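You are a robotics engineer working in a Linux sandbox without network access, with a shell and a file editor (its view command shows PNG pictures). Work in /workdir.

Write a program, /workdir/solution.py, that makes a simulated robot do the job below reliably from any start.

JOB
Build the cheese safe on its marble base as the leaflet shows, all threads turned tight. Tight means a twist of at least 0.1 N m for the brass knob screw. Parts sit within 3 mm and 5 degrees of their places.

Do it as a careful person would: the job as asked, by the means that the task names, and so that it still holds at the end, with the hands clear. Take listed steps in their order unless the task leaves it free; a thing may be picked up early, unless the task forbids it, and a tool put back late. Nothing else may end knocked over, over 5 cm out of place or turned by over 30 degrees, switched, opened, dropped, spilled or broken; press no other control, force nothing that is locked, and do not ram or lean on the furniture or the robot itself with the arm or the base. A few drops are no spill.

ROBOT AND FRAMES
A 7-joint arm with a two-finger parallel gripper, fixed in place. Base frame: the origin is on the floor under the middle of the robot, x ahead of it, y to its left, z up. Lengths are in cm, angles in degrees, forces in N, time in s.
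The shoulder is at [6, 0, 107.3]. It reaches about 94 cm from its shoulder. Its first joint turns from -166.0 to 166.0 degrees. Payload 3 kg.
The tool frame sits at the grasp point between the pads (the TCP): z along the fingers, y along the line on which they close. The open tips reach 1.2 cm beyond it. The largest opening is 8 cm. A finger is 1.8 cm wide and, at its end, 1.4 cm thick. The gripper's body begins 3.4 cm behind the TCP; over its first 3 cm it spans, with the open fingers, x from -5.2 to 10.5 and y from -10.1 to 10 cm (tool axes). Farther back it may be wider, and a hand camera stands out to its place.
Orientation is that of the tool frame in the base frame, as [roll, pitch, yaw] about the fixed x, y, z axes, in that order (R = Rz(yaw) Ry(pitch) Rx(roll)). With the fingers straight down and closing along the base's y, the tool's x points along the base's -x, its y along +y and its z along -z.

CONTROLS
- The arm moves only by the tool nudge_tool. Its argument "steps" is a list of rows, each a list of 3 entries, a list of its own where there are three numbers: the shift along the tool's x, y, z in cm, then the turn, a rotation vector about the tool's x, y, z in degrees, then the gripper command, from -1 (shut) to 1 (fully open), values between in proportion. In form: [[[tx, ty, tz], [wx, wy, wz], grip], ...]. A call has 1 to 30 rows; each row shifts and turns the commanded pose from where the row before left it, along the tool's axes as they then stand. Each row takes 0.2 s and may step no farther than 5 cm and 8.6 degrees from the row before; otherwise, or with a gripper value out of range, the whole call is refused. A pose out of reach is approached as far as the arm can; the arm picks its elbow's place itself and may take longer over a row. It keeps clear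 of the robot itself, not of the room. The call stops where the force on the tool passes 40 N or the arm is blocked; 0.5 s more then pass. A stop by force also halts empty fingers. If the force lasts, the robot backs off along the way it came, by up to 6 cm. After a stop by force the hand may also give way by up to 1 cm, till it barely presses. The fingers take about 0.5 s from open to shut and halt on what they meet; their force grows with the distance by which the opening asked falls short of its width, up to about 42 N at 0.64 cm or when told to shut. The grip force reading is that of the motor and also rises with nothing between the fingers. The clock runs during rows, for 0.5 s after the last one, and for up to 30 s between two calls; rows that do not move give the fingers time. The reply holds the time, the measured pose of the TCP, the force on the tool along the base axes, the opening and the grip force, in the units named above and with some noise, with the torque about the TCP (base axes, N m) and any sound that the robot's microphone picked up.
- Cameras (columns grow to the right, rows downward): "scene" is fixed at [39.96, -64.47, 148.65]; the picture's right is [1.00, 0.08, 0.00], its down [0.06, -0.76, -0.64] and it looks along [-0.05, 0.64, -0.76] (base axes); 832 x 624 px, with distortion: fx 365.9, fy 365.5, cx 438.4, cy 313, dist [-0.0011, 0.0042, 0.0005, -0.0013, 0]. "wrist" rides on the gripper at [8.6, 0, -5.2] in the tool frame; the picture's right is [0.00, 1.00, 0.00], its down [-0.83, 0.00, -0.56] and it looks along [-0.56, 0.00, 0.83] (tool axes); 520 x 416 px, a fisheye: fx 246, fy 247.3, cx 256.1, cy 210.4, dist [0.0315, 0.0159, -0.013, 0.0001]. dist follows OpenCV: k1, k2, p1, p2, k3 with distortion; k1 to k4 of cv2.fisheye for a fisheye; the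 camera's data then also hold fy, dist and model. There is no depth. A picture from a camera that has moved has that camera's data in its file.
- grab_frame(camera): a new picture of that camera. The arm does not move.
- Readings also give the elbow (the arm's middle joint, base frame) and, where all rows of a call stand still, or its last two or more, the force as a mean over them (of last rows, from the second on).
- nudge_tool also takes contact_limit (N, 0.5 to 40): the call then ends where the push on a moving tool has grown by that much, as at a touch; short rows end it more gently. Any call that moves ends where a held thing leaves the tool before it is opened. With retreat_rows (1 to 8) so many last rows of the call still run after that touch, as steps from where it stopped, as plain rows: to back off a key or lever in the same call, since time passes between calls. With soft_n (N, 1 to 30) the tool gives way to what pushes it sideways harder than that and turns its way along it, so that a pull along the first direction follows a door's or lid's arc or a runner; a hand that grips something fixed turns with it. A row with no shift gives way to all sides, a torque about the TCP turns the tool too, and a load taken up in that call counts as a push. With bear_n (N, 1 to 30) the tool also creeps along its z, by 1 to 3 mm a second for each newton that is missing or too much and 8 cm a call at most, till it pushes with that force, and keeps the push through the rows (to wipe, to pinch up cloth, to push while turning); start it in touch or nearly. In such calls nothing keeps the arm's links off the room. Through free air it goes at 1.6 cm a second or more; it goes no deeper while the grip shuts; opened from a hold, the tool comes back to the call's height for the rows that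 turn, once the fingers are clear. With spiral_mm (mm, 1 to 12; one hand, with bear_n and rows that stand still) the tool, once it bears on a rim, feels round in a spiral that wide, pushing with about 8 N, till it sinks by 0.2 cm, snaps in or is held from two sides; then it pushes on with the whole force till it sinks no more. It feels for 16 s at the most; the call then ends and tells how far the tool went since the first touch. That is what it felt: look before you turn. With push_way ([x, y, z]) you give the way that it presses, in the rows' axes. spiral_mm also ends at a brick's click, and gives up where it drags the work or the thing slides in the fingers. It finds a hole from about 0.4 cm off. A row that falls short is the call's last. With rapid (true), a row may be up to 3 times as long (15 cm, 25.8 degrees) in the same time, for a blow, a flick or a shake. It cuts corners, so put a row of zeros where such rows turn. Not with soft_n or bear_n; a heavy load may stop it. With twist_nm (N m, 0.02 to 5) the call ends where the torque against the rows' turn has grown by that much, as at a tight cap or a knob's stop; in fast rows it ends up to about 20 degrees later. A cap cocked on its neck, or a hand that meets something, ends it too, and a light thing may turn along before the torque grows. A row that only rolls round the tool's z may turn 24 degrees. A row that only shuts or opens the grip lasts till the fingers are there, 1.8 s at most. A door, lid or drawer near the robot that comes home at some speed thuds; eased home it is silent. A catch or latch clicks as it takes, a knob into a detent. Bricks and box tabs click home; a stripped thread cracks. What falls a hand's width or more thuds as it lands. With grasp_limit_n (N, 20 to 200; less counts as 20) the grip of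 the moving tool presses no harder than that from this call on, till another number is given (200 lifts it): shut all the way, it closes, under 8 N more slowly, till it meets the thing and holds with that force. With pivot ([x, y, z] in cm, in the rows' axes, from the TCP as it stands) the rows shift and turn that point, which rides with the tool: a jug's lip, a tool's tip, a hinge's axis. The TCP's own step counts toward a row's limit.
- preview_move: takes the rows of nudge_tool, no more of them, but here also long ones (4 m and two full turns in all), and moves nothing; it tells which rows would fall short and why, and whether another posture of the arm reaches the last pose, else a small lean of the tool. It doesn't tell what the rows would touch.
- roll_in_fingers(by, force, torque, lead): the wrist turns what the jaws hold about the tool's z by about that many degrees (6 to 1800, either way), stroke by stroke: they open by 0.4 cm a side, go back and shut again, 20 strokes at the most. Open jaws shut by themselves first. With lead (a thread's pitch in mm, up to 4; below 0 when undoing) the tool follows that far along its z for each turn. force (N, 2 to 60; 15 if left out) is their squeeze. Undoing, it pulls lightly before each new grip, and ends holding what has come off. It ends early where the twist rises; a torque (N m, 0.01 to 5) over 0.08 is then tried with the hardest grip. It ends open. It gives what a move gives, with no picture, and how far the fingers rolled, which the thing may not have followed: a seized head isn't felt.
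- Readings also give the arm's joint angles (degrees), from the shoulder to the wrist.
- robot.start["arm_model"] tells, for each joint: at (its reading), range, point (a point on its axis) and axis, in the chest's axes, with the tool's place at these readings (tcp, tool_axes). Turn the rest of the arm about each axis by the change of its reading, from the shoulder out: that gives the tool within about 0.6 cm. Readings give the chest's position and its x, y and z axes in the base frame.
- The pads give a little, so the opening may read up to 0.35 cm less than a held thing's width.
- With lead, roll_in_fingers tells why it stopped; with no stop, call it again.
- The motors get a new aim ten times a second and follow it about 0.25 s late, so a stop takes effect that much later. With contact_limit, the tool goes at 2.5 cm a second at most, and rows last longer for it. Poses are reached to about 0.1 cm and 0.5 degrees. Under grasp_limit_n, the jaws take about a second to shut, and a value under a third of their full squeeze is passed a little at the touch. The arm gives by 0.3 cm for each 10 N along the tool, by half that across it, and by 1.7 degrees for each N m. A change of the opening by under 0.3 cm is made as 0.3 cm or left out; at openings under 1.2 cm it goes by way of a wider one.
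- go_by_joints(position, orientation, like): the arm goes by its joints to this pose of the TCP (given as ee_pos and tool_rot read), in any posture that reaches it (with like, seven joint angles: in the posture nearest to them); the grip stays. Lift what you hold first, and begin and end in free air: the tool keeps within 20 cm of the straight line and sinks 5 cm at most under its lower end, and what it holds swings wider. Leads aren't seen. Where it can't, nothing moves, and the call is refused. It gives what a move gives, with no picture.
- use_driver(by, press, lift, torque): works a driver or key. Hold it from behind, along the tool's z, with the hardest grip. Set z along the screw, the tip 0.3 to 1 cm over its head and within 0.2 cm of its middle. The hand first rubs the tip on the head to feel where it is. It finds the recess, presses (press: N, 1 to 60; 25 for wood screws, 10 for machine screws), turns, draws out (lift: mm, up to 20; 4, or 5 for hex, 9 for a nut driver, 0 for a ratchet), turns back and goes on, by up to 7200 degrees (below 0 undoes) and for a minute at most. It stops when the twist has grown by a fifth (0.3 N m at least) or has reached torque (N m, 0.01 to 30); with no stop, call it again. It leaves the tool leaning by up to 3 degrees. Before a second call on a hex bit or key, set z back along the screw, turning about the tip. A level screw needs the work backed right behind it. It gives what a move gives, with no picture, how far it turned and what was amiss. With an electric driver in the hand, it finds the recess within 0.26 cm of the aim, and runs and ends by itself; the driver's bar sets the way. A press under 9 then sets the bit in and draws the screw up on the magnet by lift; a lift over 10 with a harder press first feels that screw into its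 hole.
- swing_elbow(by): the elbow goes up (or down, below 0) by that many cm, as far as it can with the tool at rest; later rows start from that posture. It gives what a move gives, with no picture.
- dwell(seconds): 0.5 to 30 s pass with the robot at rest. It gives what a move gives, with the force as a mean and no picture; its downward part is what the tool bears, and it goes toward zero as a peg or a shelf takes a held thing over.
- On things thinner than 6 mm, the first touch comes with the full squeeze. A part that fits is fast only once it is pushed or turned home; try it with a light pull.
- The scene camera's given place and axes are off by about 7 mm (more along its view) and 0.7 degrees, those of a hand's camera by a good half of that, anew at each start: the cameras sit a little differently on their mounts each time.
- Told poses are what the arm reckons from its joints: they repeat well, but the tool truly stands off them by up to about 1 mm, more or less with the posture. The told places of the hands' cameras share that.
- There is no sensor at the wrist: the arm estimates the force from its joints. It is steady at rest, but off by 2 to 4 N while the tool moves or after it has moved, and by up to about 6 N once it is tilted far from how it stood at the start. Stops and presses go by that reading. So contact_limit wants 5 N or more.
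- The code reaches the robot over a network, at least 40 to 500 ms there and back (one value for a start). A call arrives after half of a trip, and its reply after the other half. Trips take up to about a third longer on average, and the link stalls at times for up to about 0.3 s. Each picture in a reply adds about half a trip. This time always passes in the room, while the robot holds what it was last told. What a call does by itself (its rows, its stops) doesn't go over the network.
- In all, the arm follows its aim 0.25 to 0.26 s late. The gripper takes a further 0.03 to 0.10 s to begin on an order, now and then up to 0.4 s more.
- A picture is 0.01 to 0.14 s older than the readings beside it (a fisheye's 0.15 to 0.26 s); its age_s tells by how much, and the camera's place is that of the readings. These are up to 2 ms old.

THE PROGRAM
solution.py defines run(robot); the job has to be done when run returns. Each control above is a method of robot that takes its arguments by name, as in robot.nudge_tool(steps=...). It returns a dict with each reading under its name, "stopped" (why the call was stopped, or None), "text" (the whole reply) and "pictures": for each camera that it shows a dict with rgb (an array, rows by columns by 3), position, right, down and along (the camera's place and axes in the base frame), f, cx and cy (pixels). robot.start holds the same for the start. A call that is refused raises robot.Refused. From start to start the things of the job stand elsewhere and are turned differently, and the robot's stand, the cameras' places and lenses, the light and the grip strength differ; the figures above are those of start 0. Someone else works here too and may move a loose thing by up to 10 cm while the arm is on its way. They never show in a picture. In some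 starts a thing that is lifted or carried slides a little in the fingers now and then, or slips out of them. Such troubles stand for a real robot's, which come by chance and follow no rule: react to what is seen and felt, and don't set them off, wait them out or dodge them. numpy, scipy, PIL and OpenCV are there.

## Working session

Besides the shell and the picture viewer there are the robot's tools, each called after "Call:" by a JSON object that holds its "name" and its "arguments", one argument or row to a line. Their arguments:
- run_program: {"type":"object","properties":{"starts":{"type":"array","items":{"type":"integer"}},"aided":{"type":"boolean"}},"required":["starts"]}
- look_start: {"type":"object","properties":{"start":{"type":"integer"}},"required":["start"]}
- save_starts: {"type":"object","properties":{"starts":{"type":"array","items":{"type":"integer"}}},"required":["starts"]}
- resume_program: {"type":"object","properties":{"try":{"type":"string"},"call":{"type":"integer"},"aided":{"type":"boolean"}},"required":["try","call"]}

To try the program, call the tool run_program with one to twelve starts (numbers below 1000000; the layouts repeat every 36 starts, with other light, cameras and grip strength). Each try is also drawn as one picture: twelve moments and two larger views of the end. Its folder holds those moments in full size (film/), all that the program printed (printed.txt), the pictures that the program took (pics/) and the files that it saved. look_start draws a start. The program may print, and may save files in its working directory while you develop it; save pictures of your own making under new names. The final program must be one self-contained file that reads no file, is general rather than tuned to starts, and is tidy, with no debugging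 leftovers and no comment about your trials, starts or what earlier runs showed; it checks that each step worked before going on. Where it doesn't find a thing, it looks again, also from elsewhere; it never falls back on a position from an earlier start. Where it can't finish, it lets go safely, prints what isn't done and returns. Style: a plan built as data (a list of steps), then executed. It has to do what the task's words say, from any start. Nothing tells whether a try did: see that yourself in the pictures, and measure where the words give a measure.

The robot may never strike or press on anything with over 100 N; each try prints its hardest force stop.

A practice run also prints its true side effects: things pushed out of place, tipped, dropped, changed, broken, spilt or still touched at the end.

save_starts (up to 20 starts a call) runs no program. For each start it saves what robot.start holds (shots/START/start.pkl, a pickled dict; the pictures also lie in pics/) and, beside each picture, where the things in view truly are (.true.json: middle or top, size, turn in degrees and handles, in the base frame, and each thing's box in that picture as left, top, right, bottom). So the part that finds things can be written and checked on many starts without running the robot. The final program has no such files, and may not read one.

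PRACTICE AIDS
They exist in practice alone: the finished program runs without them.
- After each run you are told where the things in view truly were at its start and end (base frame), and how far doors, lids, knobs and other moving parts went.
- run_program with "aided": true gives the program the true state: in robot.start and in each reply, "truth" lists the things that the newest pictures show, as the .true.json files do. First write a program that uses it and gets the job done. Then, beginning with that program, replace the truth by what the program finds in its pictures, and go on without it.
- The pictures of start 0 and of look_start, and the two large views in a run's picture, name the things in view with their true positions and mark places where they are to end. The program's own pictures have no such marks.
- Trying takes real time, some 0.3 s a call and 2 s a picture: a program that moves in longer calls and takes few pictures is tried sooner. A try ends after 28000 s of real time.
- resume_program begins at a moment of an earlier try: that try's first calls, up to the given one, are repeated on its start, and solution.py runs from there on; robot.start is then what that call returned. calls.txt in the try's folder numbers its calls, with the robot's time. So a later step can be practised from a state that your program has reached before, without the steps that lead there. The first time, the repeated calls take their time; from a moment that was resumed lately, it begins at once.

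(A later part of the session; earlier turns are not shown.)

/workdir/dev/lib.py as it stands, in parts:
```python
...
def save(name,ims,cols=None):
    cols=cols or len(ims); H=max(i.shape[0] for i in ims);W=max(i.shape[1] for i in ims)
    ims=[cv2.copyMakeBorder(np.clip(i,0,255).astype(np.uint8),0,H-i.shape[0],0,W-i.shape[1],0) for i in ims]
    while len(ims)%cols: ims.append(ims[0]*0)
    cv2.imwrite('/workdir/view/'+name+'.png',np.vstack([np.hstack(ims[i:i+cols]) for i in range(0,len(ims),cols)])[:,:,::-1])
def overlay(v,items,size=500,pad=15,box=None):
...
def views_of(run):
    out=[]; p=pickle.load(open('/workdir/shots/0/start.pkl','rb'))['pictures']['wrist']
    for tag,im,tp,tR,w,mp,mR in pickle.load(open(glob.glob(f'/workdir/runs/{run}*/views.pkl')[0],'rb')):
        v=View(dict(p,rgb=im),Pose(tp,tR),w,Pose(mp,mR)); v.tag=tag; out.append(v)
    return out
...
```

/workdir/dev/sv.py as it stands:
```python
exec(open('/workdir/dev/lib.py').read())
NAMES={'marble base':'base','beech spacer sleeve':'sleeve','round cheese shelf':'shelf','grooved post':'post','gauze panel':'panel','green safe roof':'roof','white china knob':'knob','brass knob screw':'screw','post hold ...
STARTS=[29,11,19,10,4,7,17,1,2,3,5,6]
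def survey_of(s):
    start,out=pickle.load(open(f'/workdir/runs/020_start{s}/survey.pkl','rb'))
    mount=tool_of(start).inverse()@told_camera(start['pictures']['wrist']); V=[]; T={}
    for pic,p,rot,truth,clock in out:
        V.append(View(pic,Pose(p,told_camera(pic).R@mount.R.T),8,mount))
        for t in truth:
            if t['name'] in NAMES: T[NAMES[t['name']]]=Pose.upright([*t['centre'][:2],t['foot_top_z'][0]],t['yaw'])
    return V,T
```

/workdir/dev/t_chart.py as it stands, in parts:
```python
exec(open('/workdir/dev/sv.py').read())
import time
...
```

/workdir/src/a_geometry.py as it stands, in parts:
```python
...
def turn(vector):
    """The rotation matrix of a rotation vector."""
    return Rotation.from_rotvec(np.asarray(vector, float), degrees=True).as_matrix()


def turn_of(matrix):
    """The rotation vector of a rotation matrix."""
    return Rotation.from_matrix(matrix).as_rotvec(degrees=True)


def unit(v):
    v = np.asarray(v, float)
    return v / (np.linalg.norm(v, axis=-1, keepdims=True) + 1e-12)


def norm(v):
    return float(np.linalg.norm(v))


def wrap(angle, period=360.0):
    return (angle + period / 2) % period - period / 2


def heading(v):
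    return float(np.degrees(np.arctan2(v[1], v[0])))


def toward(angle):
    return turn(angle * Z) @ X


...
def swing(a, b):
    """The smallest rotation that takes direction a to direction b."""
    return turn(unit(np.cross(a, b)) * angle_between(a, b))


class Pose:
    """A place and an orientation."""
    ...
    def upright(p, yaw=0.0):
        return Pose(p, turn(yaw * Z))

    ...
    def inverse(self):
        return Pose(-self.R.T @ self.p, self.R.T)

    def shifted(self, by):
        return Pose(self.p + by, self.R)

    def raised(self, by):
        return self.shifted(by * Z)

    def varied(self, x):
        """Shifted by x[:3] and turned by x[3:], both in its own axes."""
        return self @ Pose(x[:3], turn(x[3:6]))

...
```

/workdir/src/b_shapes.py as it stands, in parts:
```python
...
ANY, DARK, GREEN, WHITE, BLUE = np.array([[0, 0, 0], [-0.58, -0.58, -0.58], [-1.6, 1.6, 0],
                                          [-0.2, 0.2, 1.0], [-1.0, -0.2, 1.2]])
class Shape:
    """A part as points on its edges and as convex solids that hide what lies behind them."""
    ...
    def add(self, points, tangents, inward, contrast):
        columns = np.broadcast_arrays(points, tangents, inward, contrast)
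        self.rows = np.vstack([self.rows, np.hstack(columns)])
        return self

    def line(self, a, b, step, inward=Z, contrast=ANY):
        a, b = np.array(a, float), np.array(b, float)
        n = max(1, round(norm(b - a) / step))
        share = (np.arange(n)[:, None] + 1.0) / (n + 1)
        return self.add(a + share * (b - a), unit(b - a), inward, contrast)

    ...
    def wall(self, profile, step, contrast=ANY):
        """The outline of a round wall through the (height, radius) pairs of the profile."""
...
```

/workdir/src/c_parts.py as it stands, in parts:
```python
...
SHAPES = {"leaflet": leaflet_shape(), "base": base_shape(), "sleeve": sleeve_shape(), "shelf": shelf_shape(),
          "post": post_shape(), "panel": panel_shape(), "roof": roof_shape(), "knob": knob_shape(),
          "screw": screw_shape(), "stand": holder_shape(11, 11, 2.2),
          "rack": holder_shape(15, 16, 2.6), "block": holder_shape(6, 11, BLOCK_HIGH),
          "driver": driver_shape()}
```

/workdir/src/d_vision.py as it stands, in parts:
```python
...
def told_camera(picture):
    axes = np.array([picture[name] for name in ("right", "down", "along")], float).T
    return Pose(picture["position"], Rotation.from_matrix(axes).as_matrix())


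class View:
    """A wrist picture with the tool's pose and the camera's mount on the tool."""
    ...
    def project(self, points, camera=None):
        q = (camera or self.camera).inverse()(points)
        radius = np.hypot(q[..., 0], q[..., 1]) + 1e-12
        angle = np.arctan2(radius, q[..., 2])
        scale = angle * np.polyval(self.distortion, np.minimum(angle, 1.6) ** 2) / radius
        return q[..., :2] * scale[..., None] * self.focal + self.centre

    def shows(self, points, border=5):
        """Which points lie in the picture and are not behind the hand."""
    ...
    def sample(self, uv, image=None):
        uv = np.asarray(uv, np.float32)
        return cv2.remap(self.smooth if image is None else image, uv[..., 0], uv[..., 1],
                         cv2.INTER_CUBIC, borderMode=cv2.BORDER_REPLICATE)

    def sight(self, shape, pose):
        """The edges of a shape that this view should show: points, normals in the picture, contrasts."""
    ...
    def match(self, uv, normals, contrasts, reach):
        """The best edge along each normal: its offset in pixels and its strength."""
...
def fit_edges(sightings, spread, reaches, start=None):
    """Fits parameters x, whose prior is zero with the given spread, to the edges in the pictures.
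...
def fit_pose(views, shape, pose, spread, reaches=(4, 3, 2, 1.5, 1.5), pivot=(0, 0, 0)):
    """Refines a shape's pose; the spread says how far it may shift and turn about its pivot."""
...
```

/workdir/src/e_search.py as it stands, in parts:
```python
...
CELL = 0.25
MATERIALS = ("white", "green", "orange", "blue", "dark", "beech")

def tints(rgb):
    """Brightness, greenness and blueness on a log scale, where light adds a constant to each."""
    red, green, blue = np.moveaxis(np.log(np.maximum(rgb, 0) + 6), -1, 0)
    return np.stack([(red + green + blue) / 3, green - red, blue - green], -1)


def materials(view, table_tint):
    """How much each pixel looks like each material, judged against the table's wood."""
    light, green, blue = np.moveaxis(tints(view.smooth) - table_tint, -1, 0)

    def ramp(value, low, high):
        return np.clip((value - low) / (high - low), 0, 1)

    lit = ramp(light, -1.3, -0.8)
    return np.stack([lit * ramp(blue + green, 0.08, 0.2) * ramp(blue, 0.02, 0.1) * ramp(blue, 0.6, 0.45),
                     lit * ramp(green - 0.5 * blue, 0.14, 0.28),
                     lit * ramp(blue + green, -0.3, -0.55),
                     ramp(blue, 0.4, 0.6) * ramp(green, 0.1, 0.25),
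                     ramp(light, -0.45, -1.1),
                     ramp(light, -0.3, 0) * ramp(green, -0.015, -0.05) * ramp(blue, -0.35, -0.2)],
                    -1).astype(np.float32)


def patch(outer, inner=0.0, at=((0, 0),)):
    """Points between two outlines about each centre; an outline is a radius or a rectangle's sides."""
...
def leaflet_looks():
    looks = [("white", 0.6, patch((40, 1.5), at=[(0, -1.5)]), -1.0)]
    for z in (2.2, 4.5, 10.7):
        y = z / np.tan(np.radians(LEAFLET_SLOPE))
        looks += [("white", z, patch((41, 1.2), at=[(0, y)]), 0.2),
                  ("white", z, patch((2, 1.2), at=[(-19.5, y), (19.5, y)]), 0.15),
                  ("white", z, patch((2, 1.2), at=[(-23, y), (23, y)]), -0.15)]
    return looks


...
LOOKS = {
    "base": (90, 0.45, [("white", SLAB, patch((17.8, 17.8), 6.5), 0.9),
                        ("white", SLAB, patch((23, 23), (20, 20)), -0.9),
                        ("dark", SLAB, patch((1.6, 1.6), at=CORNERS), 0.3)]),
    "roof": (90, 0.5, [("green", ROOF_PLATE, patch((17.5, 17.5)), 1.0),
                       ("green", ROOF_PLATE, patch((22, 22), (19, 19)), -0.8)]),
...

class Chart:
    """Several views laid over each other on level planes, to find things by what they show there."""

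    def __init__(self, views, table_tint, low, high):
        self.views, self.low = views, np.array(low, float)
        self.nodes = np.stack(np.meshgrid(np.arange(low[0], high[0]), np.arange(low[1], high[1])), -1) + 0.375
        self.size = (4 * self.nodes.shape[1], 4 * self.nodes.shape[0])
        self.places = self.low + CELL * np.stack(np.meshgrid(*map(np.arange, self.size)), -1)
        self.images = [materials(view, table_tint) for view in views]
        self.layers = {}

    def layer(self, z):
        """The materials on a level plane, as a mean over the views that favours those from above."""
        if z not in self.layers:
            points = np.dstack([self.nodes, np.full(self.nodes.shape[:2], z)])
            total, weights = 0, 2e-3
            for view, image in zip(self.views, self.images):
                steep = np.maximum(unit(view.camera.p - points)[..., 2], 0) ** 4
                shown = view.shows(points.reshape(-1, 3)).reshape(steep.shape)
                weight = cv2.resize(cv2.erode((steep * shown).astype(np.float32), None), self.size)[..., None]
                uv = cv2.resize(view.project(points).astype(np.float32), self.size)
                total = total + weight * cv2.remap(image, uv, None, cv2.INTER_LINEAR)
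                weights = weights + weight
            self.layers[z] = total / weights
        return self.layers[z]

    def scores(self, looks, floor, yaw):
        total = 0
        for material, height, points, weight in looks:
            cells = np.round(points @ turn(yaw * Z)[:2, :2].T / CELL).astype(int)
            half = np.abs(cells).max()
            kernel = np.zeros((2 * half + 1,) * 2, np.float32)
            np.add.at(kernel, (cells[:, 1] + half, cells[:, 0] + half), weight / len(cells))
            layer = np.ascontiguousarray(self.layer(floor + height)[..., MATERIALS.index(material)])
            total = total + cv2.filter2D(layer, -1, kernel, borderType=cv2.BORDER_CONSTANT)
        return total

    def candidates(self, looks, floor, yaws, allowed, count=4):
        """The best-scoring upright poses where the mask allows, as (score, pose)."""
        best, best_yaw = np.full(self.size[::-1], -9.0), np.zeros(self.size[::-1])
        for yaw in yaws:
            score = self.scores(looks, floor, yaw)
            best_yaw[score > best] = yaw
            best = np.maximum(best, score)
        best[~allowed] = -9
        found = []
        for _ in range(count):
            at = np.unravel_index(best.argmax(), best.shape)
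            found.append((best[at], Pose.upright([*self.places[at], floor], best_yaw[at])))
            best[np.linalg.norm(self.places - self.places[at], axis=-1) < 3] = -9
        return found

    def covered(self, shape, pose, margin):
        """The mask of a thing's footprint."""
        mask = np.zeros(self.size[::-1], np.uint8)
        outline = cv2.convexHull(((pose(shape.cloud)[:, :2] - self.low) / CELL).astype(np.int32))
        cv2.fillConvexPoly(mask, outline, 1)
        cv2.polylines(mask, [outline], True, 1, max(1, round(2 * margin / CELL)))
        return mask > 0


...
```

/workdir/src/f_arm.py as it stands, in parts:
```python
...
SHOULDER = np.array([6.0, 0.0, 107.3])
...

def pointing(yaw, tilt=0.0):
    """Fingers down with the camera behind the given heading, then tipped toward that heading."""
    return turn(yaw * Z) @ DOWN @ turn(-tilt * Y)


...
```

View /workdir/view/a.png

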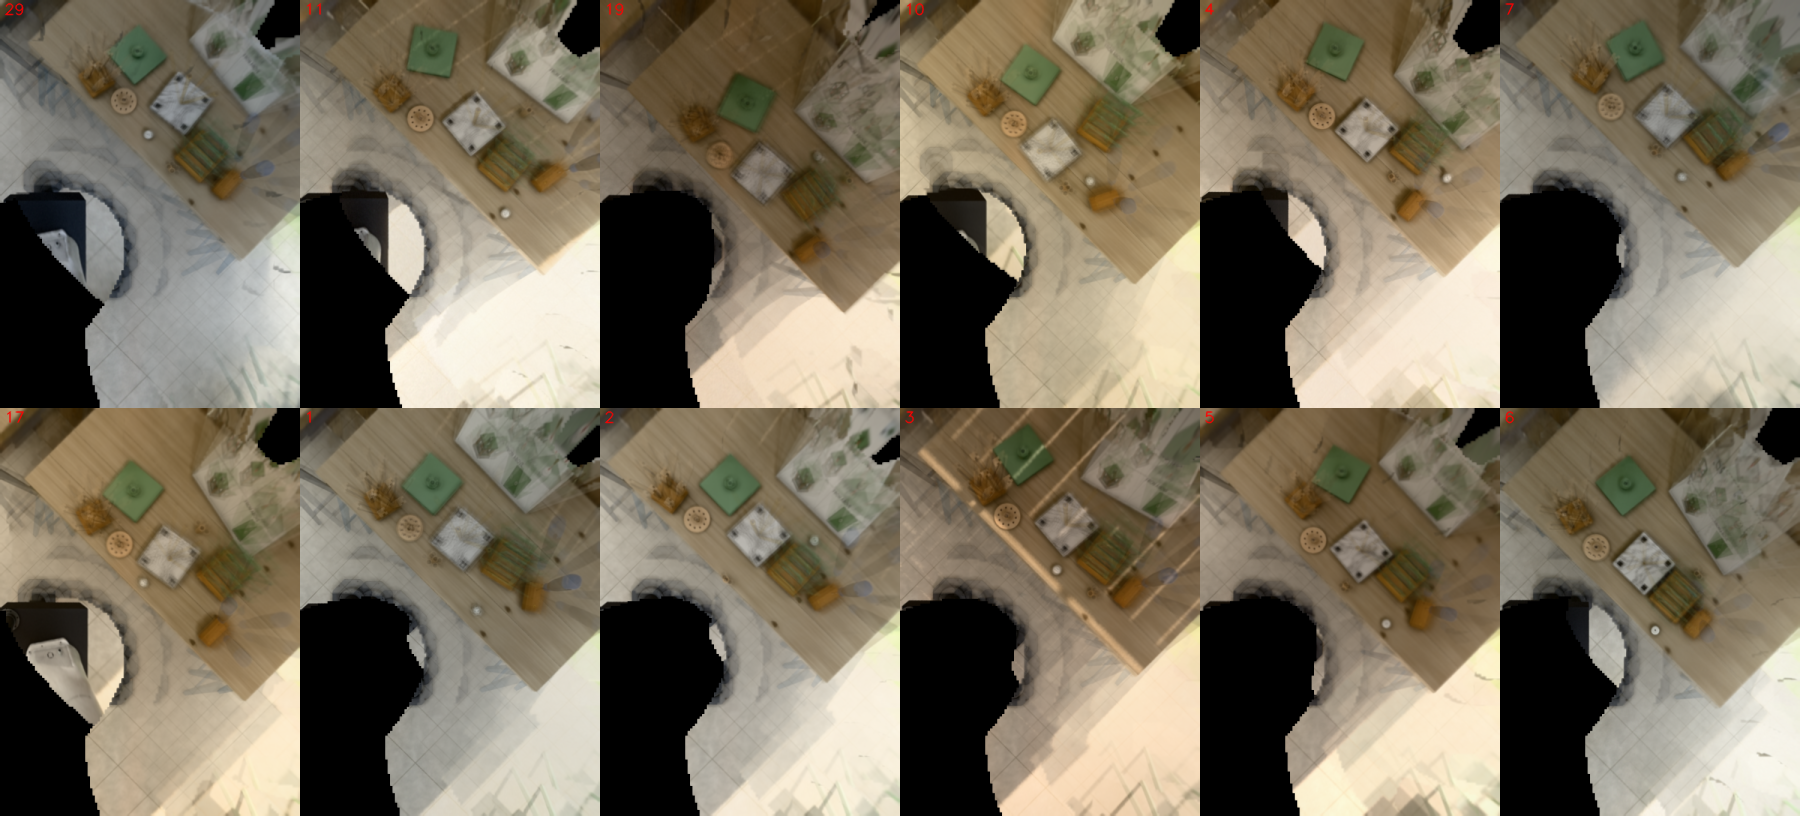

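```bash
cd /workdir && python3 - <<'EOF'
import re
p='src/e_search.py'; s=open(p).read()
s=s.replace('MATERIALS = ("white", "green", "orange", "blue", "dark", "beech")','MATERIALS = ("white", "green", "orange", "blue", "dark", "beech", "table")')
s=s.replace('''ramp(green, -0.015, -0.05) * ramp(blue, -0.35, -0.2)],''','''ramp(green, -0.015, -0.05) * ramp(blue, -0.35, -0.2),
                     lit * ramp(abs(blue), 0.16, 0.08) * ramp(abs(green), 0.12, 0.06)],''')
s=s.replace('''    looks = [("white", 0.6, patch((40, 1.5), at=[(0, -1.5)]), -1.0)]''','''    looks = [("table", 0, patch((40, 2), at=[(0, -2)]), 0.4), ("white", 0, patch((40, 2), at=[(0, -2)]), -0.6)]''')
i=s.index('class Chart:')
s=s[:i]+'''class Chart:
    """Several views laid over each other on level planes, to find things by what they show there."""

    def __init__(self, views, table_tint, table_z, low, high):
        self.views, self.table_z, self.low = views, table_z, np.round(low)
        ticks = [np.arange(a, b) + 1.5 * CELL for a, b in zip(self.low, high)]
        self.nodes = np.stack(np.meshgrid(*ticks), -1)
        self.size = tuple(round(len(t) / CELL) for t in ticks)
        self.places = self.low + CELL * np.stack(np.meshgrid(*map(np.arange, self.size)), -1)
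        self.images = [materials(view, table_tint) for view in views]
        self.layers = {}

    def layer(self, material, height):
        """A material on a level plane, as a mean over the views that favours those from above."""
        if height not in self.layers:
            points = np.dstack([self.nodes, np.full(self.nodes.shape[:2], self.table_z + height)])
            total, weights = 0, 2e-3
            for view, image in zip(self.views, self.images):
                steep = np.maximum(unit(view.camera.p - points)[..., 2], 0) ** 4
                shown = view.shows(points.reshape(-1, 3)).reshape(steep.shape)
                weight = cv2.erode((steep * shown).astype(np.float32), None)
                weight = cv2.resize(weight, self.size)[..., None]
                uv = cv2.resize(view.project(points).astype(np.float32), self.size)
                total = total + weight * cv2.remap(image, uv, None, cv2.INTER_LINEAR)
                weights = weights + weight
            self.layers[height] = np.ascontiguousarray(np.moveaxis(total / weights, -1, 0))
        return self.layers[height][MATERIALS.index(material)]

    def scores(self, looks, yaw):
        """How well a thing with that heading would explain the pictures, for each place."""
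        kernels = {}
        for material, height, points, weight in looks:
            cells = np.round(points @ turn(yaw * Z)[:2, :2].T / CELL).astype(int)
            kernels.setdefault((material, height), []).append(np.c_[cells, np.full(len(cells), weight / len(cells))])
        total = 0
        for key, entries in kernels.items():
            entries = np.vstack(entries)
            cells = entries[:, :2].astype(int)
            half = np.abs(cells).max(0)
            kernel = np.zeros(2 * half[::-1] + 1, np.float32)
            np.add.at(kernel, tuple((cells + half).T[::-1]), entries[:, 2])
            total = total + cv2.filter2D(self.layer(*key), -1, kernel, borderType=cv2.BORDER_CONSTANT)
        return total

    def candidates(self, looks, yaws, allowed, count):
        """The best-scoring upright poses where the mask allows, as (score, pose)."""
        best, best_yaw = np.full(self.size[::-1], -9.0), np.zeros(self.size[::-1])
        for yaw in yaws:
            score = self.scores(looks, yaw)
            best_yaw[score > best] = yaw
            best = np.maximum(best, score)
        best[~allowed] = -9
        found = []
        for _ in range(count):
            at = np.unravel_index(best.argmax(), best.shape)
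            found.append((best[at], Pose.upright([*self.places[at], self.table_z], best_yaw[at])))
            best[np.linalg.norm(self.places - self.places[at], axis=-1) < 3] = -9
        return found

    def within(self, points, margin=0.0):
        """The mask of the points' convex outline."""
        mask = np.zeros(self.size[::-1], np.uint8)
        outline = cv2.convexHull(((points[:, :2] - self.low) / CELL).astype(np.int32))
        cv2.fillConvexPoly(mask, outline, 1)
        cv2.polylines(mask, [outline], True, 1, max(1, round(2 * margin / CELL)))
        return mask > 0

    def table_top(self):
        """The corners of the largest stretch of table."""
        wood = cv2.morphologyEx((self.layer("table", 0) > 0.5).astype(np.uint8), cv2.MORPH_OPEN, np.ones((7, 7)))
        wood = cv2.morphologyEx(wood, cv2.MORPH_CLOSE, np.ones((21, 21)))
        outline = max(cv2.findContours(wood, cv2.RETR_EXTERNAL, cv2.CHAIN_APPROX_SIMPLE)[0], key=cv2.contourArea)
        return self.low + CELL * cv2.convexHull(outline)[:, 0]


def spots_in_reach(nearest, z):
    return np.array([around(r, a, z) for r in range(nearest, 92, 2) for a in np.arange(-30, 100, 1.5)])


def table_height_of(views):
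    """The level at which the views agree best in their colours."""
    images = [tints(cv2.GaussianBlur(view.image, (0, 0), 2)) * (0.3, 1, 1) for view in views]
    level = spots_in_reach(46, 0)

    def discord(z):
        points = level + z * Z
        seen = np.array([view.shows(points) & (unit(view.camera.p - points)[:, 2] > 0.55) for view in views])
        samples = np.array([view.sample(view.project(points)[None], image)[0]
                            for view, image in zip(views, images)])
        count = np.maximum(seen.sum(0), 1)
        mean = (seen[..., None] * samples).sum(0) / count[:, None]
        return (seen * np.linalg.norm(samples - mean, axis=-1)).sum() / (count - 1).sum()

    return min(np.arange(58.0, 90.0), key=discord)


def table_tint_of(views, z):
    """The commonest tint on the table's plane within the arm's reach."""
    points = spots_in_reach(56, z)
    samples = np.vstack([tints(view.sample(view.project(points)[None])[0])[
        view.shows(points) & (unit(view.camera.p - points)[:, 2] > 0.7)] for view in views])
    tint = np.median(samples[samples[:, 2] < np.percentile(samples[:, 2], 70)], 0)
    for _ in range(4):
        tint = np.median(samples[(np.abs(samples - tint) < (0.4, 0.06, 0.08)).all(1)], 0)
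    return tint

'''
open(p,'w').write(s)
p='src/f_arm.py'; s=open(p).read()
s=s.replace('''def pointing(''','''def around(distance, angle, z):
    """The point at that distance and azimuth from the shoulder, and at that height."""
    return SHOULDER * (1, 1, 0) + distance * toward(angle) + z * Z


def pointing(''',1)
open(p,'w').write(s)
EOF
cat > dev/t_search.py <<'EOF'
exec(open('/workdir/dev/sv.py').read())
import time
ims=[]
def nearest(V,p,n): return sorted(V,key=lambda v:norm(v.camera.p-p)+100*(not v.shows(p[None])[0]))[:n]
for s in STARTS[int(sys.argv[1])::2]:
    V,T=survey_of(s); t0=time.time(); z=table_height_of(V); tint=table_tint_of(V,z); C=Chart(V,tint,z,(-20,-65),(105,105))
    top=C.table_top(); free=np.linalg.norm(C.places-SHOULDER[:2],axis=-1); free=(free>28)&(free<108)&C.within(top,1); line=''
    im=np.dstack([255*C.layer('table',0)]*3); im[~free,2]=120; ims.append(cv2.resize(np.flipud(im),None,fx=.5,fy=.5))
    sc,base=C.candidates(LOOKS['base'][2],range(0,90,6),free,1)[0]; mount=V[0].tool.inverse()@V[0].camera; U=nearest(V,base.p,8)
    f=fit_edges([(v,SHAPES['base'],lambda x,v=v:(base.varied([*x[6:9],0,0,x[9]]),v.tool@mount.varied(x))) for v in U],[.5]*3+[.7]*3+[1,1,1.5,3],(10,8,8,6,4,3,2,1.5,1.5))
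    base=base.varied([*f.x[6:9],0,0,f.x[9]]); line+=f'cal q{f.quality:.2f} z{base.p[2]:.2f} '
    for v in V: v.camera=v.tool@mount.varied(f.x)
    C=Chart(V,tint,base.p[2],(-20,-65),(105,105))
    for kind,(period,least,looks) in LOOKS.items():
        yaws=range(0,period or 1,6)
        if kind=='leaflet': yaws=range(-130,10,4)
        c=C.candidates(looks,yaws,free,4 if kind in('sleeve','shelf','knob') else 2); out=[]
        for sc,p in c:
            f=fit_pose(nearest(V,p.p,4),SHAPES[kind],p,(.5,.5,0,3*(kind=='leaflet'),0,3*(period>36)),(4,3,2,1.5) if kind!='leaflet' else (8,6,4,3,2)); out.append((sc,f.quality,f.pose))
        sc,q,p=max(out,key=lambda o:o[0]+o[1])
        free&=~C.within(p(SHAPES[kind].cloud),1.0)
        t=T.get(kind); 
        if t and kind=='leaflet': t=t@Pose([0,-9.3,0])
        line+=f'\n   {kind[:3]} '+' '.join(f'{a:.2f}q{b:.2f}' for a,b,_ in out)+(f' -> {norm((p.p-t.p)[:2]):.1f},{wrap(p.yaw-t.yaw,period or 1):.0f}' if t else '')
    print(s,line.replace('\n   ','|'),f'{time.time()-t0:.0f}s')
save('a'+sys.argv[1],ims,6)
EOF
export OMP_NUM_THREADS=1; python3 dev/t_search.py 0 > /tmp/o0 2>&1 & python3 dev/t_search.py 1 > /tmp/o1 2>&1; wait; cat /tmp/o0 /tmp/o1
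```

```text
29 cal q0.98 z73.31 |bas 0.98q0.97 0.49q0.39 -> 0.3,-0|roo 0.93q0.95 0.66q0.49 -> 0.3,0|rac 0.76q0.72 0.67q0.51 -> 0.2,0|blo 1.39q0.95 1.00q0.26 -> 0.2,-0|sta 0.61q0.73 0.39q0.32 -> 0.3,0|she 0.69q0.99 0.32q0.25 0.31q0.22 0.29q0.28 -> 0.2,-3|lea 1.15q0.95 1.10q0.95|kno 0.99q0.96 0.41q0.18 0.35q0.39 0.31q0.14 -> 0.2,0|sle 0.96q0.87 0.43q0.26 0.40q0.23 0.31q0.26 -> 0.2,0 30s
19 cal q0.92 z73.67 |bas 1.03q0.91 0.51q0.22 -> 0.2,-0|roo 0.93q0.97 0.66q0.47 -> 0.2,-0|rac 0.75q0.73 0.63q0.51 -> 0.3,0|blo 1.27q0.93 1.06q0.36 -> 0.2,0|sta 0.41q0.75 0.31q0.38 -> 0.2,-1|she 0.62q0.96 0.34q0.30 0.33q0.29 0.31q0.31 -> 0.2,1|lea 1.22q0.84 1.01q0.82 -> 0.3,-0|kno 0.97q0.82 0.30q0.13 0.28q0.17 0.26q0.16 -> 0.3,0|sle 0.60q0.73 0.47q0.31 0.30q0.34 0.30q0.28 -> 0.2,-0 30s
4 cal q0.99 z73.82 |bas 1.03q1.00 0.53q0.41 -> 0.1,0|roo 0.94q0.99 0.66q0.45 -> 0.1,0|rac 0.70q0.81 0.61q0.52 -> 0.1,0|blo 1.32q0.94 1.04q0.36 -> 0.0,-0|sta 0.49q0.72 0.33q0.43 -> 0.1,-0|she 0.91q0.99 0.34q0.25 0.33q0.37 0.31q0.39 -> 0.0,1|lea 1.08q0.74 0.86q0.25|kno 0.94q0.80 0.41q0.13 0.33q0.19 0.30q0.13 -> 0.0,0|sle 0.95q0.90 0.52q0.28 0.38q0.21 0.31q0.31 -> 0.1,0 28s
17 cal q0.97 z73.70 |bas 1.04q0.99 0.51q0.41 -> 0.1,0|roo 0.94q0.98 0.66q0.44 -> 0.1,-0|rac 0.76q0.71 0.70q0.52 -> 0.2,-0|blo 1.32q0.90 1.08q0.27 -> 0.1,0|sta 0.54q0.75 0.35q0.34 -> 0.1,0|she 0.74q1.00 0.38q0.21 0.35q0.19 0.35q0.21 -> 0.1,-1|lea 1.05q0.83 0.95q0.22 -> 0.1,1|kno 0.99q0.94 0.31q0.15 0.28q0.18 0.28q0.17 -> 0.1,0|sle 0.81q0.82 0.50q0.21 0.38q0.33 0.35q0.30 -> 0.1,0 28s
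2 cal q0.98 z73.84 |bas 1.05q0.98 0.52q0.17 -> 0.1,0|roo 0.96q0.97 0.66q0.46 -> 0.2,0|rac 0.75q0.69 0.65q0.52 -> 0.1,0|blo 1.35q0.91 1.01q0.23 -> 0.2,0|sta 0.63q0.78 0.37q0.34 -> 0.1,-0|she 0.74q0.97 0.29q0.16 0.28q0.25 0.27q0.26 -> 0.1,-3|lea 1.17q0.93 1.06q0.93|kno 0.73q0.81 0.33q0.16 0.32q0.11 0.26q0.16 -> 0.2,0|sle 0.85q0.89 0.38q0.16 0.35q0.16 0.27q0.31 -> 0.1,0 26s
5 cal q0.93 z73.39 |bas 1.02q0.93 0.52q0.37 -> 0.3,0|roo 0.93q0.92 0.66q0.41 -> 0.4,-0|rac 0.81q0.83 0.69q0.57 -> 0.4,0|blo 1.31q0.92 1.07q0.20 -> 0.4,0|sta 0.49q0.70 0.30q0.32 -> 0.3,0|she 0.53q0.94 0.36q0.15 0.33q0.30 0.30q0.17 -> 0.2,-2|lea 1.18q0.90 1.01q0.91|kno 1.00q0.98 0.34q0.15 0.33q0.18 0.24q0.28 -> 0.3,0|sle 0.90q0.83 0.47q0.22 0.39q0.18 0.34q0.15 -> 0.2,0 27s
11 cal q0.98 z73.57 |bas 1.00q0.98 0.49q0.22 -> 0.2,-0|roo 0.95q0.95 0.67q0.57 -> 0.2,0|rac 0.71q0.80 0.60q0.57 -> 0.1,0|blo 1.34q0.94 1.01q0.41 -> 0.2,0|sta 0.50q0.75 0.33q0.47 -> 0.2,-0|she 0.76q0.99 0.38q0.29 0.31q0.30 0.28q0.35 -> 0.1,-2|lea 1.22q0.93 1.03q0.23|kno 0.99q0.87 0.41q0.21 0.38q0.31 0.31q0.32 -> 0.1,0|sle 0.66q0.85 0.47q0.33 0.37q0.33 0.29q0.40 -> 0.2,0 30s
10 cal q0.97 z73.69 |bas 0.99q0.96 0.49q0.39 -> 0.1,-0|roo 0.95q0.99 0.66q0.45 -> 0.1,0|rac 0.76q0.62 0.67q0.44 -> 0.5,-0|blo 1.30q0.86 1.03q0.26 -> 0.1,-0|sta 0.51q0.76 0.34q0.33 -> 0.1,-0|she 0.85q1.00 0.38q0.21 0.30q0.22 0.29q0.20 -> 0.1,-1|lea 1.07q0.87 0.96q0.22 -> 0.1,0|kno 0.99q0.93 0.38q0.26 0.29q0.33 0.26q0.18 -> 0.1,0|sle 0.89q0.95 0.48q0.18 0.43q0.28 0.39q0.32 -> 0.1,0 29s
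7 cal q0.97 z73.87 |bas 0.99q0.98 0.50q0.40 -> 0.2,0|roo 0.94q0.96 0.65q0.44 -> 0.1,-0|rac 0.76q0.59 0.66q0.48 -> 0.7,-0|blo 1.39q0.94 1.01q0.33 -> 0.2,-0|sta 0.57q0.45 0.36q0.39 -> 1.1,0|she 0.76q0.99 0.35q0.19 0.31q0.30 0.27q0.25 -> 0.1,-2|lea 1.06q0.90 0.99q0.22|kno 0.99q0.85 0.36q0.09 0.29q0.12 0.27q0.29 -> 0.2,0|sle 1.00q0.94 0.36q0.21 0.34q0.22 0.34q0.29 -> 0.1,0 28s
1 cal q0.98 z73.97 |bas 1.06q0.99 0.54q0.22 -> 0.1,-0|roo 0.96q1.00 0.66q0.48 -> 0.1,-0|rac 0.74q0.76 0.65q0.54 -> 0.2,0|blo 1.36q0.94 1.04q0.30 -> 0.2,0|sta 0.59q0.75 0.34q0.40 -> 0.1,0|she 0.98q1.00 0.40q0.25 0.36q0.20 0.30q0.31 -> 0.1,-1|lea 1.20q0.77 1.07q0.92 -> 0.2,0|kno 0.99q0.91 0.39q0.20 0.36q0.14 0.28q0.42 -> 0.2,0|sle 1.10q0.94 0.50q0.30 0.41q0.27 0.38q0.36 -> 0.2,0 27s
3 cal q0.98 z73.64 |bas 1.04q0.98 0.51q0.20 -> 0.1,-0|roo 0.94q0.96 0.64q0.49 -> 0.1,-0|rac 0.79q0.71 0.68q0.53 -> 0.1,-0|blo 1.34q0.94 0.99q0.32 -> 0.1,0|sta 0.47q0.72 0.30q0.33 -> 0.2,0|she 0.69q1.00 0.31q0.27 0.28q0.24 0.28q0.31 -> 0.1,-2|lea 1.17q0.89 1.02q0.89|kno 1.00q0.92 0.39q0.17 0.26q0.17 0.26q0.15 -> 0.1,0|sle 0.88q0.90 0.37q0.34 0.32q0.19 0.27q0.25 -> 0.1,0 25s
6 cal q0.97 z73.55 |bas 1.00q0.97 0.55q0.39 -> 0.2,0|roo 0.94q0.94 0.65q0.44 -> 0.3,-0|rac 0.81q0.83 0.65q0.57 -> 0.2,-0|blo 1.36q0.88 0.99q0.30 -> 0.1,-0|sta 0.56q0.71 0.34q0.35 -> 0.2,1|she 0.75q0.99 0.37q0.28 0.35q0.27 0.34q0.31 -> 0.1,3|lea 1.15q0.79 1.04q0.80 -> 0.3,0|kno 0.95q0.88 0.44q0.13 0.33q0.16 0.30q0.19 -> 0.1,0|sle 0.80q0.81 0.49q0.25 0.46q0.30 0.38q0.29 -> 0.2,0 25s
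```

```bash
cd /workdir && ls runs/019_start0 runs/019_start0/pics | head -30; grep -v '^  \. .*[0-9] $' runs/019_start0/trace.txt | cut -c1-420 | tail -32; echo; grep -h -i 'roll' runs/01[5-8]*/trace.txt | cut -c1-400 | sort | uniq | head -12; df -h /workdir | tail -1; grep -h -o '[0-9.]* [0-9.]* [a-z].*' runs/01*/trace.txt | sed 's/[0-9.-]\+/#/g' | sort | uniq -c | sort -rn | head -12 | cut -c1-250
```

```text
runs/019_start0:
calls.txt
film
film.png
pics
printed.txt
solution.py
trace.txt
views.pkl

runs/019_start0/pics:
418_wrist.json
418_wrist.png
423_wrist.json
423_wrist.png
425_wrist.json
425_wrist.png
430_wrist.json
430_wrist.png
431_wrist.json
431_wrist.png
433_wrist.json
433_wrist.png
436_wrist.json
436_wrist.png
438_wrist.json
438_wrist.png
441_wrist.json
441_wrist.png
443_wrist.json
driver [-0.02  0.01 -0.06 -0.25 -0.12  0.  ] 0.6118721461187214
[0.   2.99 0.44] [-0.95 -0.12  0.  ]
view 2 grip
view 3 in
held [-0.03  0.01  0.01 -0.03 -0.14  0.  ] 0.38202247191011235 [ 0.04 -0.09 17.67]
view 4 out
held [-0.03 -0.02  0.01  0.13 -0.28  0.  ] 0.3595505617977528 [ 0.02 -0.14 17.66]
view 5 over
held [-0.02 -0.01  0.01 -0.04  0.31  0.  ] 0.38202247191011235 [ 0.04 -0.02 17.65]
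view 6 aim
  . 937.2 [61.94, -5.46, 108.58] [179.9, 0.6, 161.2] [-0.3  0.4 -0.6] [0.03, 0.0, 0.13] 3.15 42.1 the twist has grown turned: 40.0 stopped: the twist has grown
   T {'name': 'brass knob screw', 'centre': [62.0, -5.5, 90.5], 'yaw': 165.0, 'tilt': 0, 'foot_top_z': [89.7, 91.4]}
[ 0.06 -0.05 -0.06]
view 7 driven
held [ 0.01 -0.01  0.    0.08  0.18  0.  ] 0.39325842696629215 [ 0.02  0.02 17.65]
view 8 aim
  . 958.2 [62.19, -5.52, 108.57] [179.6, 0.0, -150.6] [-0.6  0.2 -0.2] [-0.11, 0.06, 0.19] 3.15 41.7 the twist has grown turned: 43.0 stopped: the twist has grown
   T {'name': 'brass knob screw', 'centre': [62.0, -5.5, 90.5], 'yaw': 123.0, 'tilt': 0, 'foot_top_z': [89.7, 91.4]}
[ 0.09  0.04 -0.07]
view 9 driven
held [ 0.   -0.01  0.01 -0.13 -0.04  0.  ] 0.39325842696629215 [ 0.07  0.   17.64]
view 10 aim
  . 983.3 [62.36, -5.59, 108.56] [179.8, -0.8, 176.3] [ 0.6  1.  -0.7] [-0.14, -0.07, 0.22] 3.15 42.2 the twist has grown turned: 26.0 stopped: the twist has grown
   T {'name': 'brass knob screw', 'centre': [62.0, -5.5, 90.5], 'yaw': 90.0, 'tilt': 0, 'foot_top_z': [89.7, 91.4]}
[ 0.03 -0.05 -0.07]
view 11 driven
held [ 0.   -0.    0.    0.    0.15  0.  ] 0.4318181818181818 [ 0.07  0.05 17.63]
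view 12 back
[ 0.08 -0.06  0.03]
view 13 home
   T {'name': 'cross screwdriver', 'centre': [68.5, -42.3, 84.8], 'yaw': 139.0, 'tilt': 86, 'foot_top_z': [74.5, 95.1], 'handles': [[68.9, -42.6, 90.5]]}
   T {'name': 'screwdriver holder', 'centre': [66.2, -40.6, 76.2], 'yaw': -125.0, 'tilt': 0, 'foot_top_z': [74.0, 78.5]}

  . 772.3 [62.01, -5.47, 92.56] [179.9, 0.8, 178.6] [-0.51  1.33 -0.38] [-0.12, -0.06, 0.12] 1.72 0.1  fingers rolled: 720.0 strokes: 6
  . 820.0 [61.99, -5.46, 92.34] [179.9, 1.2, 176.9] [-0.13  1.38  0.22] [-0.1, 0.09, 0.13] 1.62 0.1  fingers rolled: 720.0 strokes: 6
  . 870.6 [61.96, -5.49, 92.32] [-180.0, 1.1, 176.3] [ 0.17  0.74 -1.27] [-0.01, 0.13, 0.05] 1.62 0.0  fingers rolled: 720.0 strokes: 6
  . 870.6 [61.98, -5.47, 92.33] [-180.0, 1.1, 176.3] [ 0.17  0.74 -1.27] [-0.01, 0.13, 0.05] 1.62 0.1  fingers rolled: 720.0 strokes: 6
  . 923.4 [61.95, -5.48, 92.45] [179.7, 1.1, 175.7] [ 0.5  -0.34 -0.6 ] [-0.02, 0.15, -0.02] 1.73 0.0  fingers rolled: 720.0 strokes: 6
  . 955.6 [62.0, -5.48, 92.28] [179.9, -0.1, -141.1] [-0.64  1.05 -0.63] [-0.08, 0.11, 0.11] 1.69 0.1 the twist at the wrist rose to the torque asked for fingers rolled: 12.0 strokes: 2 stopped: the twist at the wrist rose to the torque asked for
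  . 967.1 [62.02, -5.46, 92.28] [180.0, -0.2, -144.7] [ 0.12  0.79 -0.84] [-0.07, 0.16, 0.19] 1.59 0.0 the twist at the wrist rose to the torque asked for fingers rolled: 2.0 strokes: 2 stopped: the twist at the wrist rose to the torque asked for
fingers rolled: 720.0
view 6 rolled
view 7 rolled
view 8 rolled
view 9 rolled
/dev/vda        252G  2.2G   79G   3% /
     13 # # stopped in row #: the force on the tool changed by as much as was asked; the commanded pose now lies on the row's line, as far along as the tool got stopped in row #: the force on the tool changed by as much as was asked; the commanded po
      8 #  fingers rolled: # strokes: #
      7  # panel over
      7  # dyaw #
      7  # driven
      7  # aim
      5  # screw
      5  # post over
      5  # over
      5  # driver
      5  # cal
      4 # # the twist has grown turned: # stopped: the twist has grown
```

```bash
cd /workdir && cp -r src /tmp/src_ctx2 && cat > src/f_arm.py <<'EOF'

# --------------------------------------------------------------------------------------- arm

SHOULDER = np.array([6.0, 0.0, 107.3])
UPPER_ARM, FOREARM, HAND_LONG, WRIST_OFFSET = 32.65, 39.25, 20.7, 8.8
DOWN = np.diag([-1.0, 1.0, -1.0])
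OPEN, TIP, FINGER_HALF = 8.0, 1.2, 0.9
HAND_BOXES = np.array([[(-2.7, -10.4, -10), (2.7, 10.4, -3.4)],      # palm
                       [(-5.3, -2.6, -9), (11.0, 2.6, -3.5)],        # camera and its counterpart
                       [(-3.7, -10.2, -16), (3.7, 0, -10)]])         # the lug on the flange


class Trouble(Exception):
    """A step did not go as planned."""


def azimuth(p):
    return heading(p - SHOULDER)


def around(distance, angle, z):
    """The point at that distance and azimuth from the shoulder, and at that height."""
    return SHOULDER * (1, 1, 0) + distance * toward(angle) + z * Z


def pointing(yaw, tilt=0.0):
    """Fingers down with the camera behind the given heading, then tipped toward that heading."""
    return turn(yaw * Z) @ DOWN @ turn(-tilt * Y)


def hand_yaw(R):
    return heading(-(swing(R[:, 2], -Z) @ R)[:, 0])


def wrist_of(tool):
    """Where the wrist joint sits for a pose of the tool."""
    along = tool.R[:, 2]
    back = tool.p - HAND_LONG * along
    out = back - SHOULDER
    return back - WRIST_OFFSET * unit(out - along * (out @ along))


def spare_reach(tool):
    return UPPER_ARM + FOREARM - norm(wrist_of(tool) - SHOULDER)


def wrist_roll(tool):
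    """The hand's heading relative to the arm, unwrapped about the middle of the last joint's range."""
    return wrap(hand_yaw(tool.R) - azimuth(tool.p) - 45) + 45


def spare_roll(tool):
    return 164 - abs(wrist_roll(tool) - 45)


def within_reach(tool, spare=1.2):
    """The pose, drawn toward the robot as far as the arm's length asks."""
    for _ in range(3):
        tool = tool.shifted(-max(0.0, spare - spare_reach(tool)) * toward(azimuth(tool.p)))
    return tool


def lowest(tool, boxes=HAND_BOXES):
    """The height of the lowest corner of boxes that ride on the tool."""
    return tool.p[2] + (boxes * tool.R[2]).min(1).sum(1).min()


def clearance(tool, opening, cloud):
    """How far the hand and the forearm stay from the points."""
    cloud = cloud[np.abs(cloud[:, :2] - tool.p[:2]).max(1) < 35]
    if not len(cloud):
        return 20.0
    local, inner = tool.inverse()(cloud), opening / 2
    fingers = [[(-half, a, low), (half, b, high)]
               for half, thick, low, high in ((FINGER_HALF, 1.4, -TIP, TIP), (1.1, 2.7, -3.4, -TIP))
               for a, b in ((inner, inner + thick), (-inner - thick, -inner))]
    beyond = [np.maximum(low - local, local - high) for low, high in np.concatenate([HAND_BOXES, fingers])]
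    beyond.append(np.c_[np.hypot(local[:, 0], local[:, 1]) - 5.3, np.abs(local[:, 2] + 18.5) - 8.7])
    gaps = [(np.linalg.norm(np.maximum(b, 0), axis=1) + np.minimum(b.max(1), 0)).min() for b in beyond]

    wrist = wrist_of(tool)
    span = min(norm(wrist - SHOULDER), UPPER_ARM + FOREARM)
    out = unit(wrist - SHOULDER)
    right = unit(np.cross(out, Z))
    ahead = (span ** 2 + UPPER_ARM ** 2 - FOREARM ** 2) / (2 * span)
    elbow = SHOULDER + ahead * out + np.sqrt(max(UPPER_ARM ** 2 - ahead ** 2, 0)) * np.cross(right, out)
    for a, b in ((wrist, elbow), (wrist + 7.5 * right, elbow), (wrist, wrist + 7.5 * right)):
        share = np.clip((cloud - a) @ (b - a) / norm(b - a) ** 2, 0, 1)
        gaps.append(np.linalg.norm(cloud - a - share[:, None] * (b - a), axis=1).min() - 5.8)
    return min(gaps)


def eased(length, pace, first, last):
    """Shares of a way, in steps that grow from first to pace and shrink again to last."""
    rising, falling = [], []
    while sum(rising) + sum(falling) < length or not falling:
        up, down = min(pace, first * 1.8 ** len(rising)), min(pace, last * 1.8 ** len(falling))
        if down <= up or not falling:
            falling.append(down)
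        else:
            rising.append(up)
    steps = np.array(rising + falling[::-1])
    return np.cumsum(steps) / steps.sum()


def straight(start, end, pace=3.0, first=0.7, last=0.3, spin=None):
    """Poses along a straight way; spin is the change of heading where it isn't the short way round."""
    yaws = hand_yaw(start.R), hand_yaw(end.R)
    tips = [turn_of(pointing(yaw).T @ pose.R) for yaw, pose in zip(yaws, (start, end))]
    if spin is None:
        spin = wrap(yaws[1] - yaws[0])
    length = max(norm(end.p - start.p), (abs(spin) + norm(tips[1] - tips[0])) * pace / 7.5)
    return [Pose(start.p + share * (end.p - start.p),
                 pointing(yaws[0] + share * spin) @ turn(tips[0] + share * (tips[1] - tips[0])))
            for share in eased(length, pace, min(first, pace), min(last, pace))]


class Arm:
    """The robot's controls in terms of poses."""

    def __init__(self, robot):
        self.robot, self.opening = robot, OPEN
        self.note(robot.start)
        self.told_mount = self.mount = self.pose.inverse() @ told_camera(robot.start["pictures"]["wrist"])

    def note(self, reply, aim=None, pressing=False):
        """Takes over a reply. The aim is the commanded pose, which the arm follows in small jumps."""
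        self.pose = Pose(reply["ee_pos"],
                         Rotation.from_euler("xyz", reply["tool_rot"], degrees=True).as_matrix())
        self.width, self.stopped = reply["width"], reply["stopped"]
        self.last_joint = reply["joint angles"][6]
        if aim is None or self.stopped:
            self.aim = self.pose
        elif pressing:
            self.aim = aim
        else:
            self.aim = Pose(self.pose.p + np.clip(aim.p - self.pose.p, -0.08, 0.08),
                            turn(np.clip(turn_of(aim.R @ self.pose.R.T), -0.33, 0.33)) @ self.pose.R)
        dbg_reply(reply)

    def follow(self, path, pressing=False, **options):
        """Goes through the poses and then rests; tells whether it got to the end."""
        poses = [self.aim] + list(path)
        poses += [poses[-1]] * 3
        for i in range(0, len(poses) - 1, 30):
            batch = poses[i:i + 31]
            steps = [a.inverse() @ b for a, b in zip(batch, batch[1:])]
            rows = [[s.p.tolist(), turn_of(s.R).tolist(), 2 * self.opening / OPEN - 1] for s in steps]
            self.note(self.robot.nudge_tool(steps=rows, **options), batch[-1], pressing)
            if self.stopped:
                return False
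        return True

    def go(self, path, **options):
        """A move that expects to meet nothing."""
        if not self.follow(path, **options):
            raise Trouble(f"the arm was stopped ({self.stopped})")

    def move(self, goal, pace=2.0):
        self.go(straight(self.aim, goal, pace))

    def creep(self, goal, limit=9.0):
        """A slow move among things that expects to meet nothing."""
        spare = min(1.2, spare_reach(self.aim), spare_reach(goal))
        self.go([within_reach(pose, spare) for pose in straight(self.aim, goal, 1.5)], contact_limit=limit)

    def feel(self, goal, limit=6.0, pace=0.2):
        """A slow straight move that ends at a touch; tells whether it got to the goal."""
        return self.follow(straight(self.aim, goal, pace), pressing=True, contact_limit=limit)

    def route(self, goal):
        """The way up to the goal's height and the way across to it."""
        start = self.aim
        spare = min(1.2, spare_reach(start))
        top = start.raised(max(0.0, goal.p[2] - start.p[2]))
        rise = [within_reach(pose, spare) for pose in straight(start, top, last=1.5)]
        rolled = wrap(wrist_roll(start) + self.last_joint) - self.last_joint
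        spin = wrist_roll(goal) + azimuth(goal.p) - rolled - azimuth(start.p)
        spare = min(spare, spare_reach(goal))
        return rise, [within_reach(pose, spare) for pose in straight(rise[-1], goal, 3.5, spin=spin)]

    def grip(self, opening):
        self.opening = float(np.clip(opening, 0, OPEN))
        self.follow([], pressing=True)

    def picture(self):
        picture = self.robot.grab_frame(camera="wrist")["pictures"]["wrist"]
        self.pose = Pose(self.pose.p, told_camera(picture).R @ self.told_mount.R.T)
        return View(picture, self.pose, self.width, self.mount)
EOF
cat > /tmp/t.py <<'EOF'
exec(open('/workdir/dev/lib.py').read())
V=views_of('019'); 
ims=[]
for i in (4,5,6,12):
    v=V[i]; hold=Pose([.04,-.02,17.65],np.diag([-1,1,-1.])); p=v.tool@hold
    uv=v.project(p([0,0,5])); ims.append(overlay(v,[(SHAPES['driver'],p),(Shape().wall([(1.2,.25),(10,.25)],.5),p)],450,box=(uv[0]-65,uv[1]-55,130)))
save('a',ims,4)
EOF
python3 /tmp/t.py
```

```text
(no output)
```

View /workdir/view/a.png

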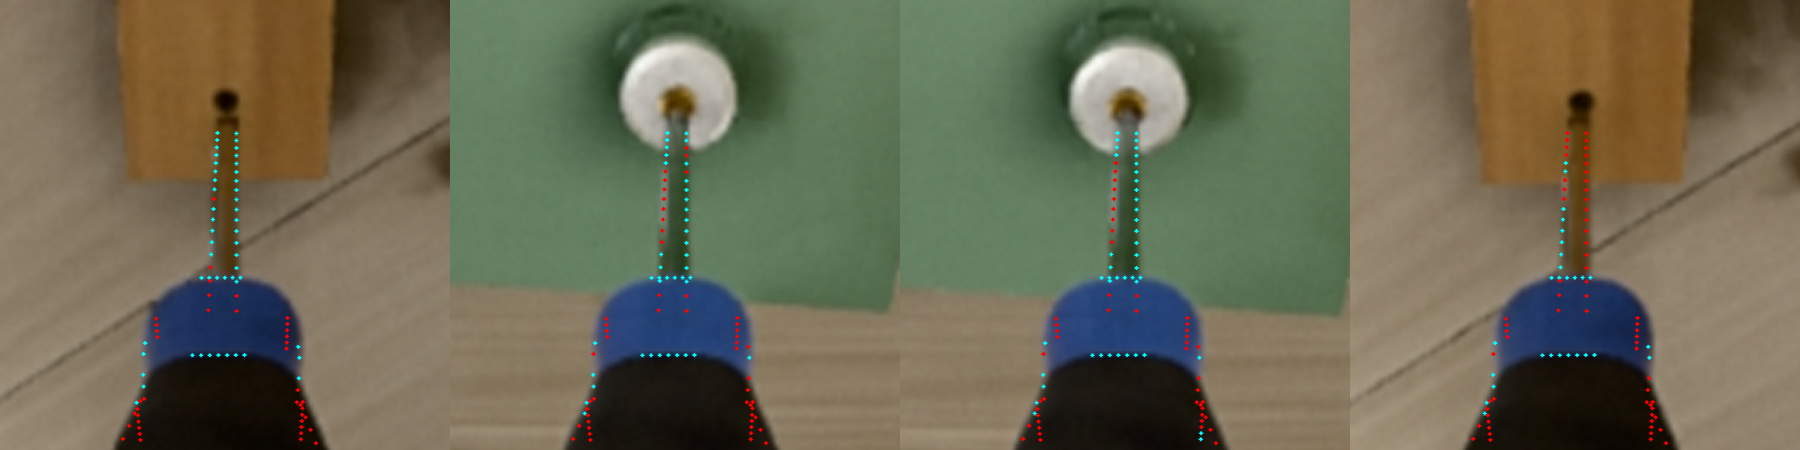

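```bash
cd /workdir && cat > /tmp/t.py <<'EOF'
exec(open('/workdir/dev/lib.py').read())
V=views_of('019')
hold=Pose([.04,-.02,17.65],np.diag([-1,1,-1.]))
for prof,con,step in (([(1.,.28),(7,.28)],ANY,1),([(10.8,1.35),(12.8,1.35)],BLUE,.25),([(12.9, 1.22), (13.5, 1.33), (14.5, 1.52), (16, 1.62), (19.3, 1.62)],ANY,.4)):
  for i in (4,5):
    v=V[i]; p=v.tool@hold; sh=Shape().wall(prof,step,con); pts,uv,n,c=v.sight(sh,p); d,st=v.match(uv,n,c,4); k=np.linalg.norm(p(pts)-v.camera.p,axis=1)/246
    r=np.hypot(*pts[:,:2].T)-d*k; L=pts[:,1]>0; m=min(L.sum(),(~L).sum())
    print(pts[L,2][:m].round(1),((r[L][:m]+r[~L][:m])/2).round(2),((r[L][:m]-r[~L][:m])/2).mean().round(2))
ims=[overlay(V[i],[(SHAPES['driver'],V[i].tool@hold)],520,box=(0,0,520)) for i in (5,)]
drv=Pose.upright([66.2,-40.6,74],-125)@Pose([0,2.99,.44],turn([-.95,-.12,0]))
ims+=[overlay(V[i],[(SHAPES['driver'],drv)],520,pad=30) for i in (0,1)]
save('a',ims,3)
EOF
python3 /tmp/t.py
```

```text
[1.5 2.5 3.5 4.5 5.5 6.5] [0.31 0.26 0.25 0.29 0.29 0.28] 0.01
[1.5 2.5 3.5 4.5 5.5 6.5] [0.3  0.32 0.25 0.24 0.23 0.22] 0.05
[10.9 11.2 11.4 11.7 11.9 12.2 12.4 12.7] [1.31 1.29 1.26 1.24 1.25 1.25 1.25 1.3 ] 0.01
[10.9 11.2 11.4 11.7 11.9 12.2 12.4 12.7] [1.32 1.31 1.29 1.26 1.25 1.25 1.25 1.29] 0.03
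[13.1 13.5 13.9 14.3 14.7 15.1 15.5 19.1] [1.33 1.42 1.5  1.55 1.58 1.6  1.63 1.65] 0.03
[13.1 13.5 13.9 14.3 14.7 15.1 15.5 19.1] [1.33 1.41 1.49 1.55 1.58 1.6  1.63 1.65] 0.04
```

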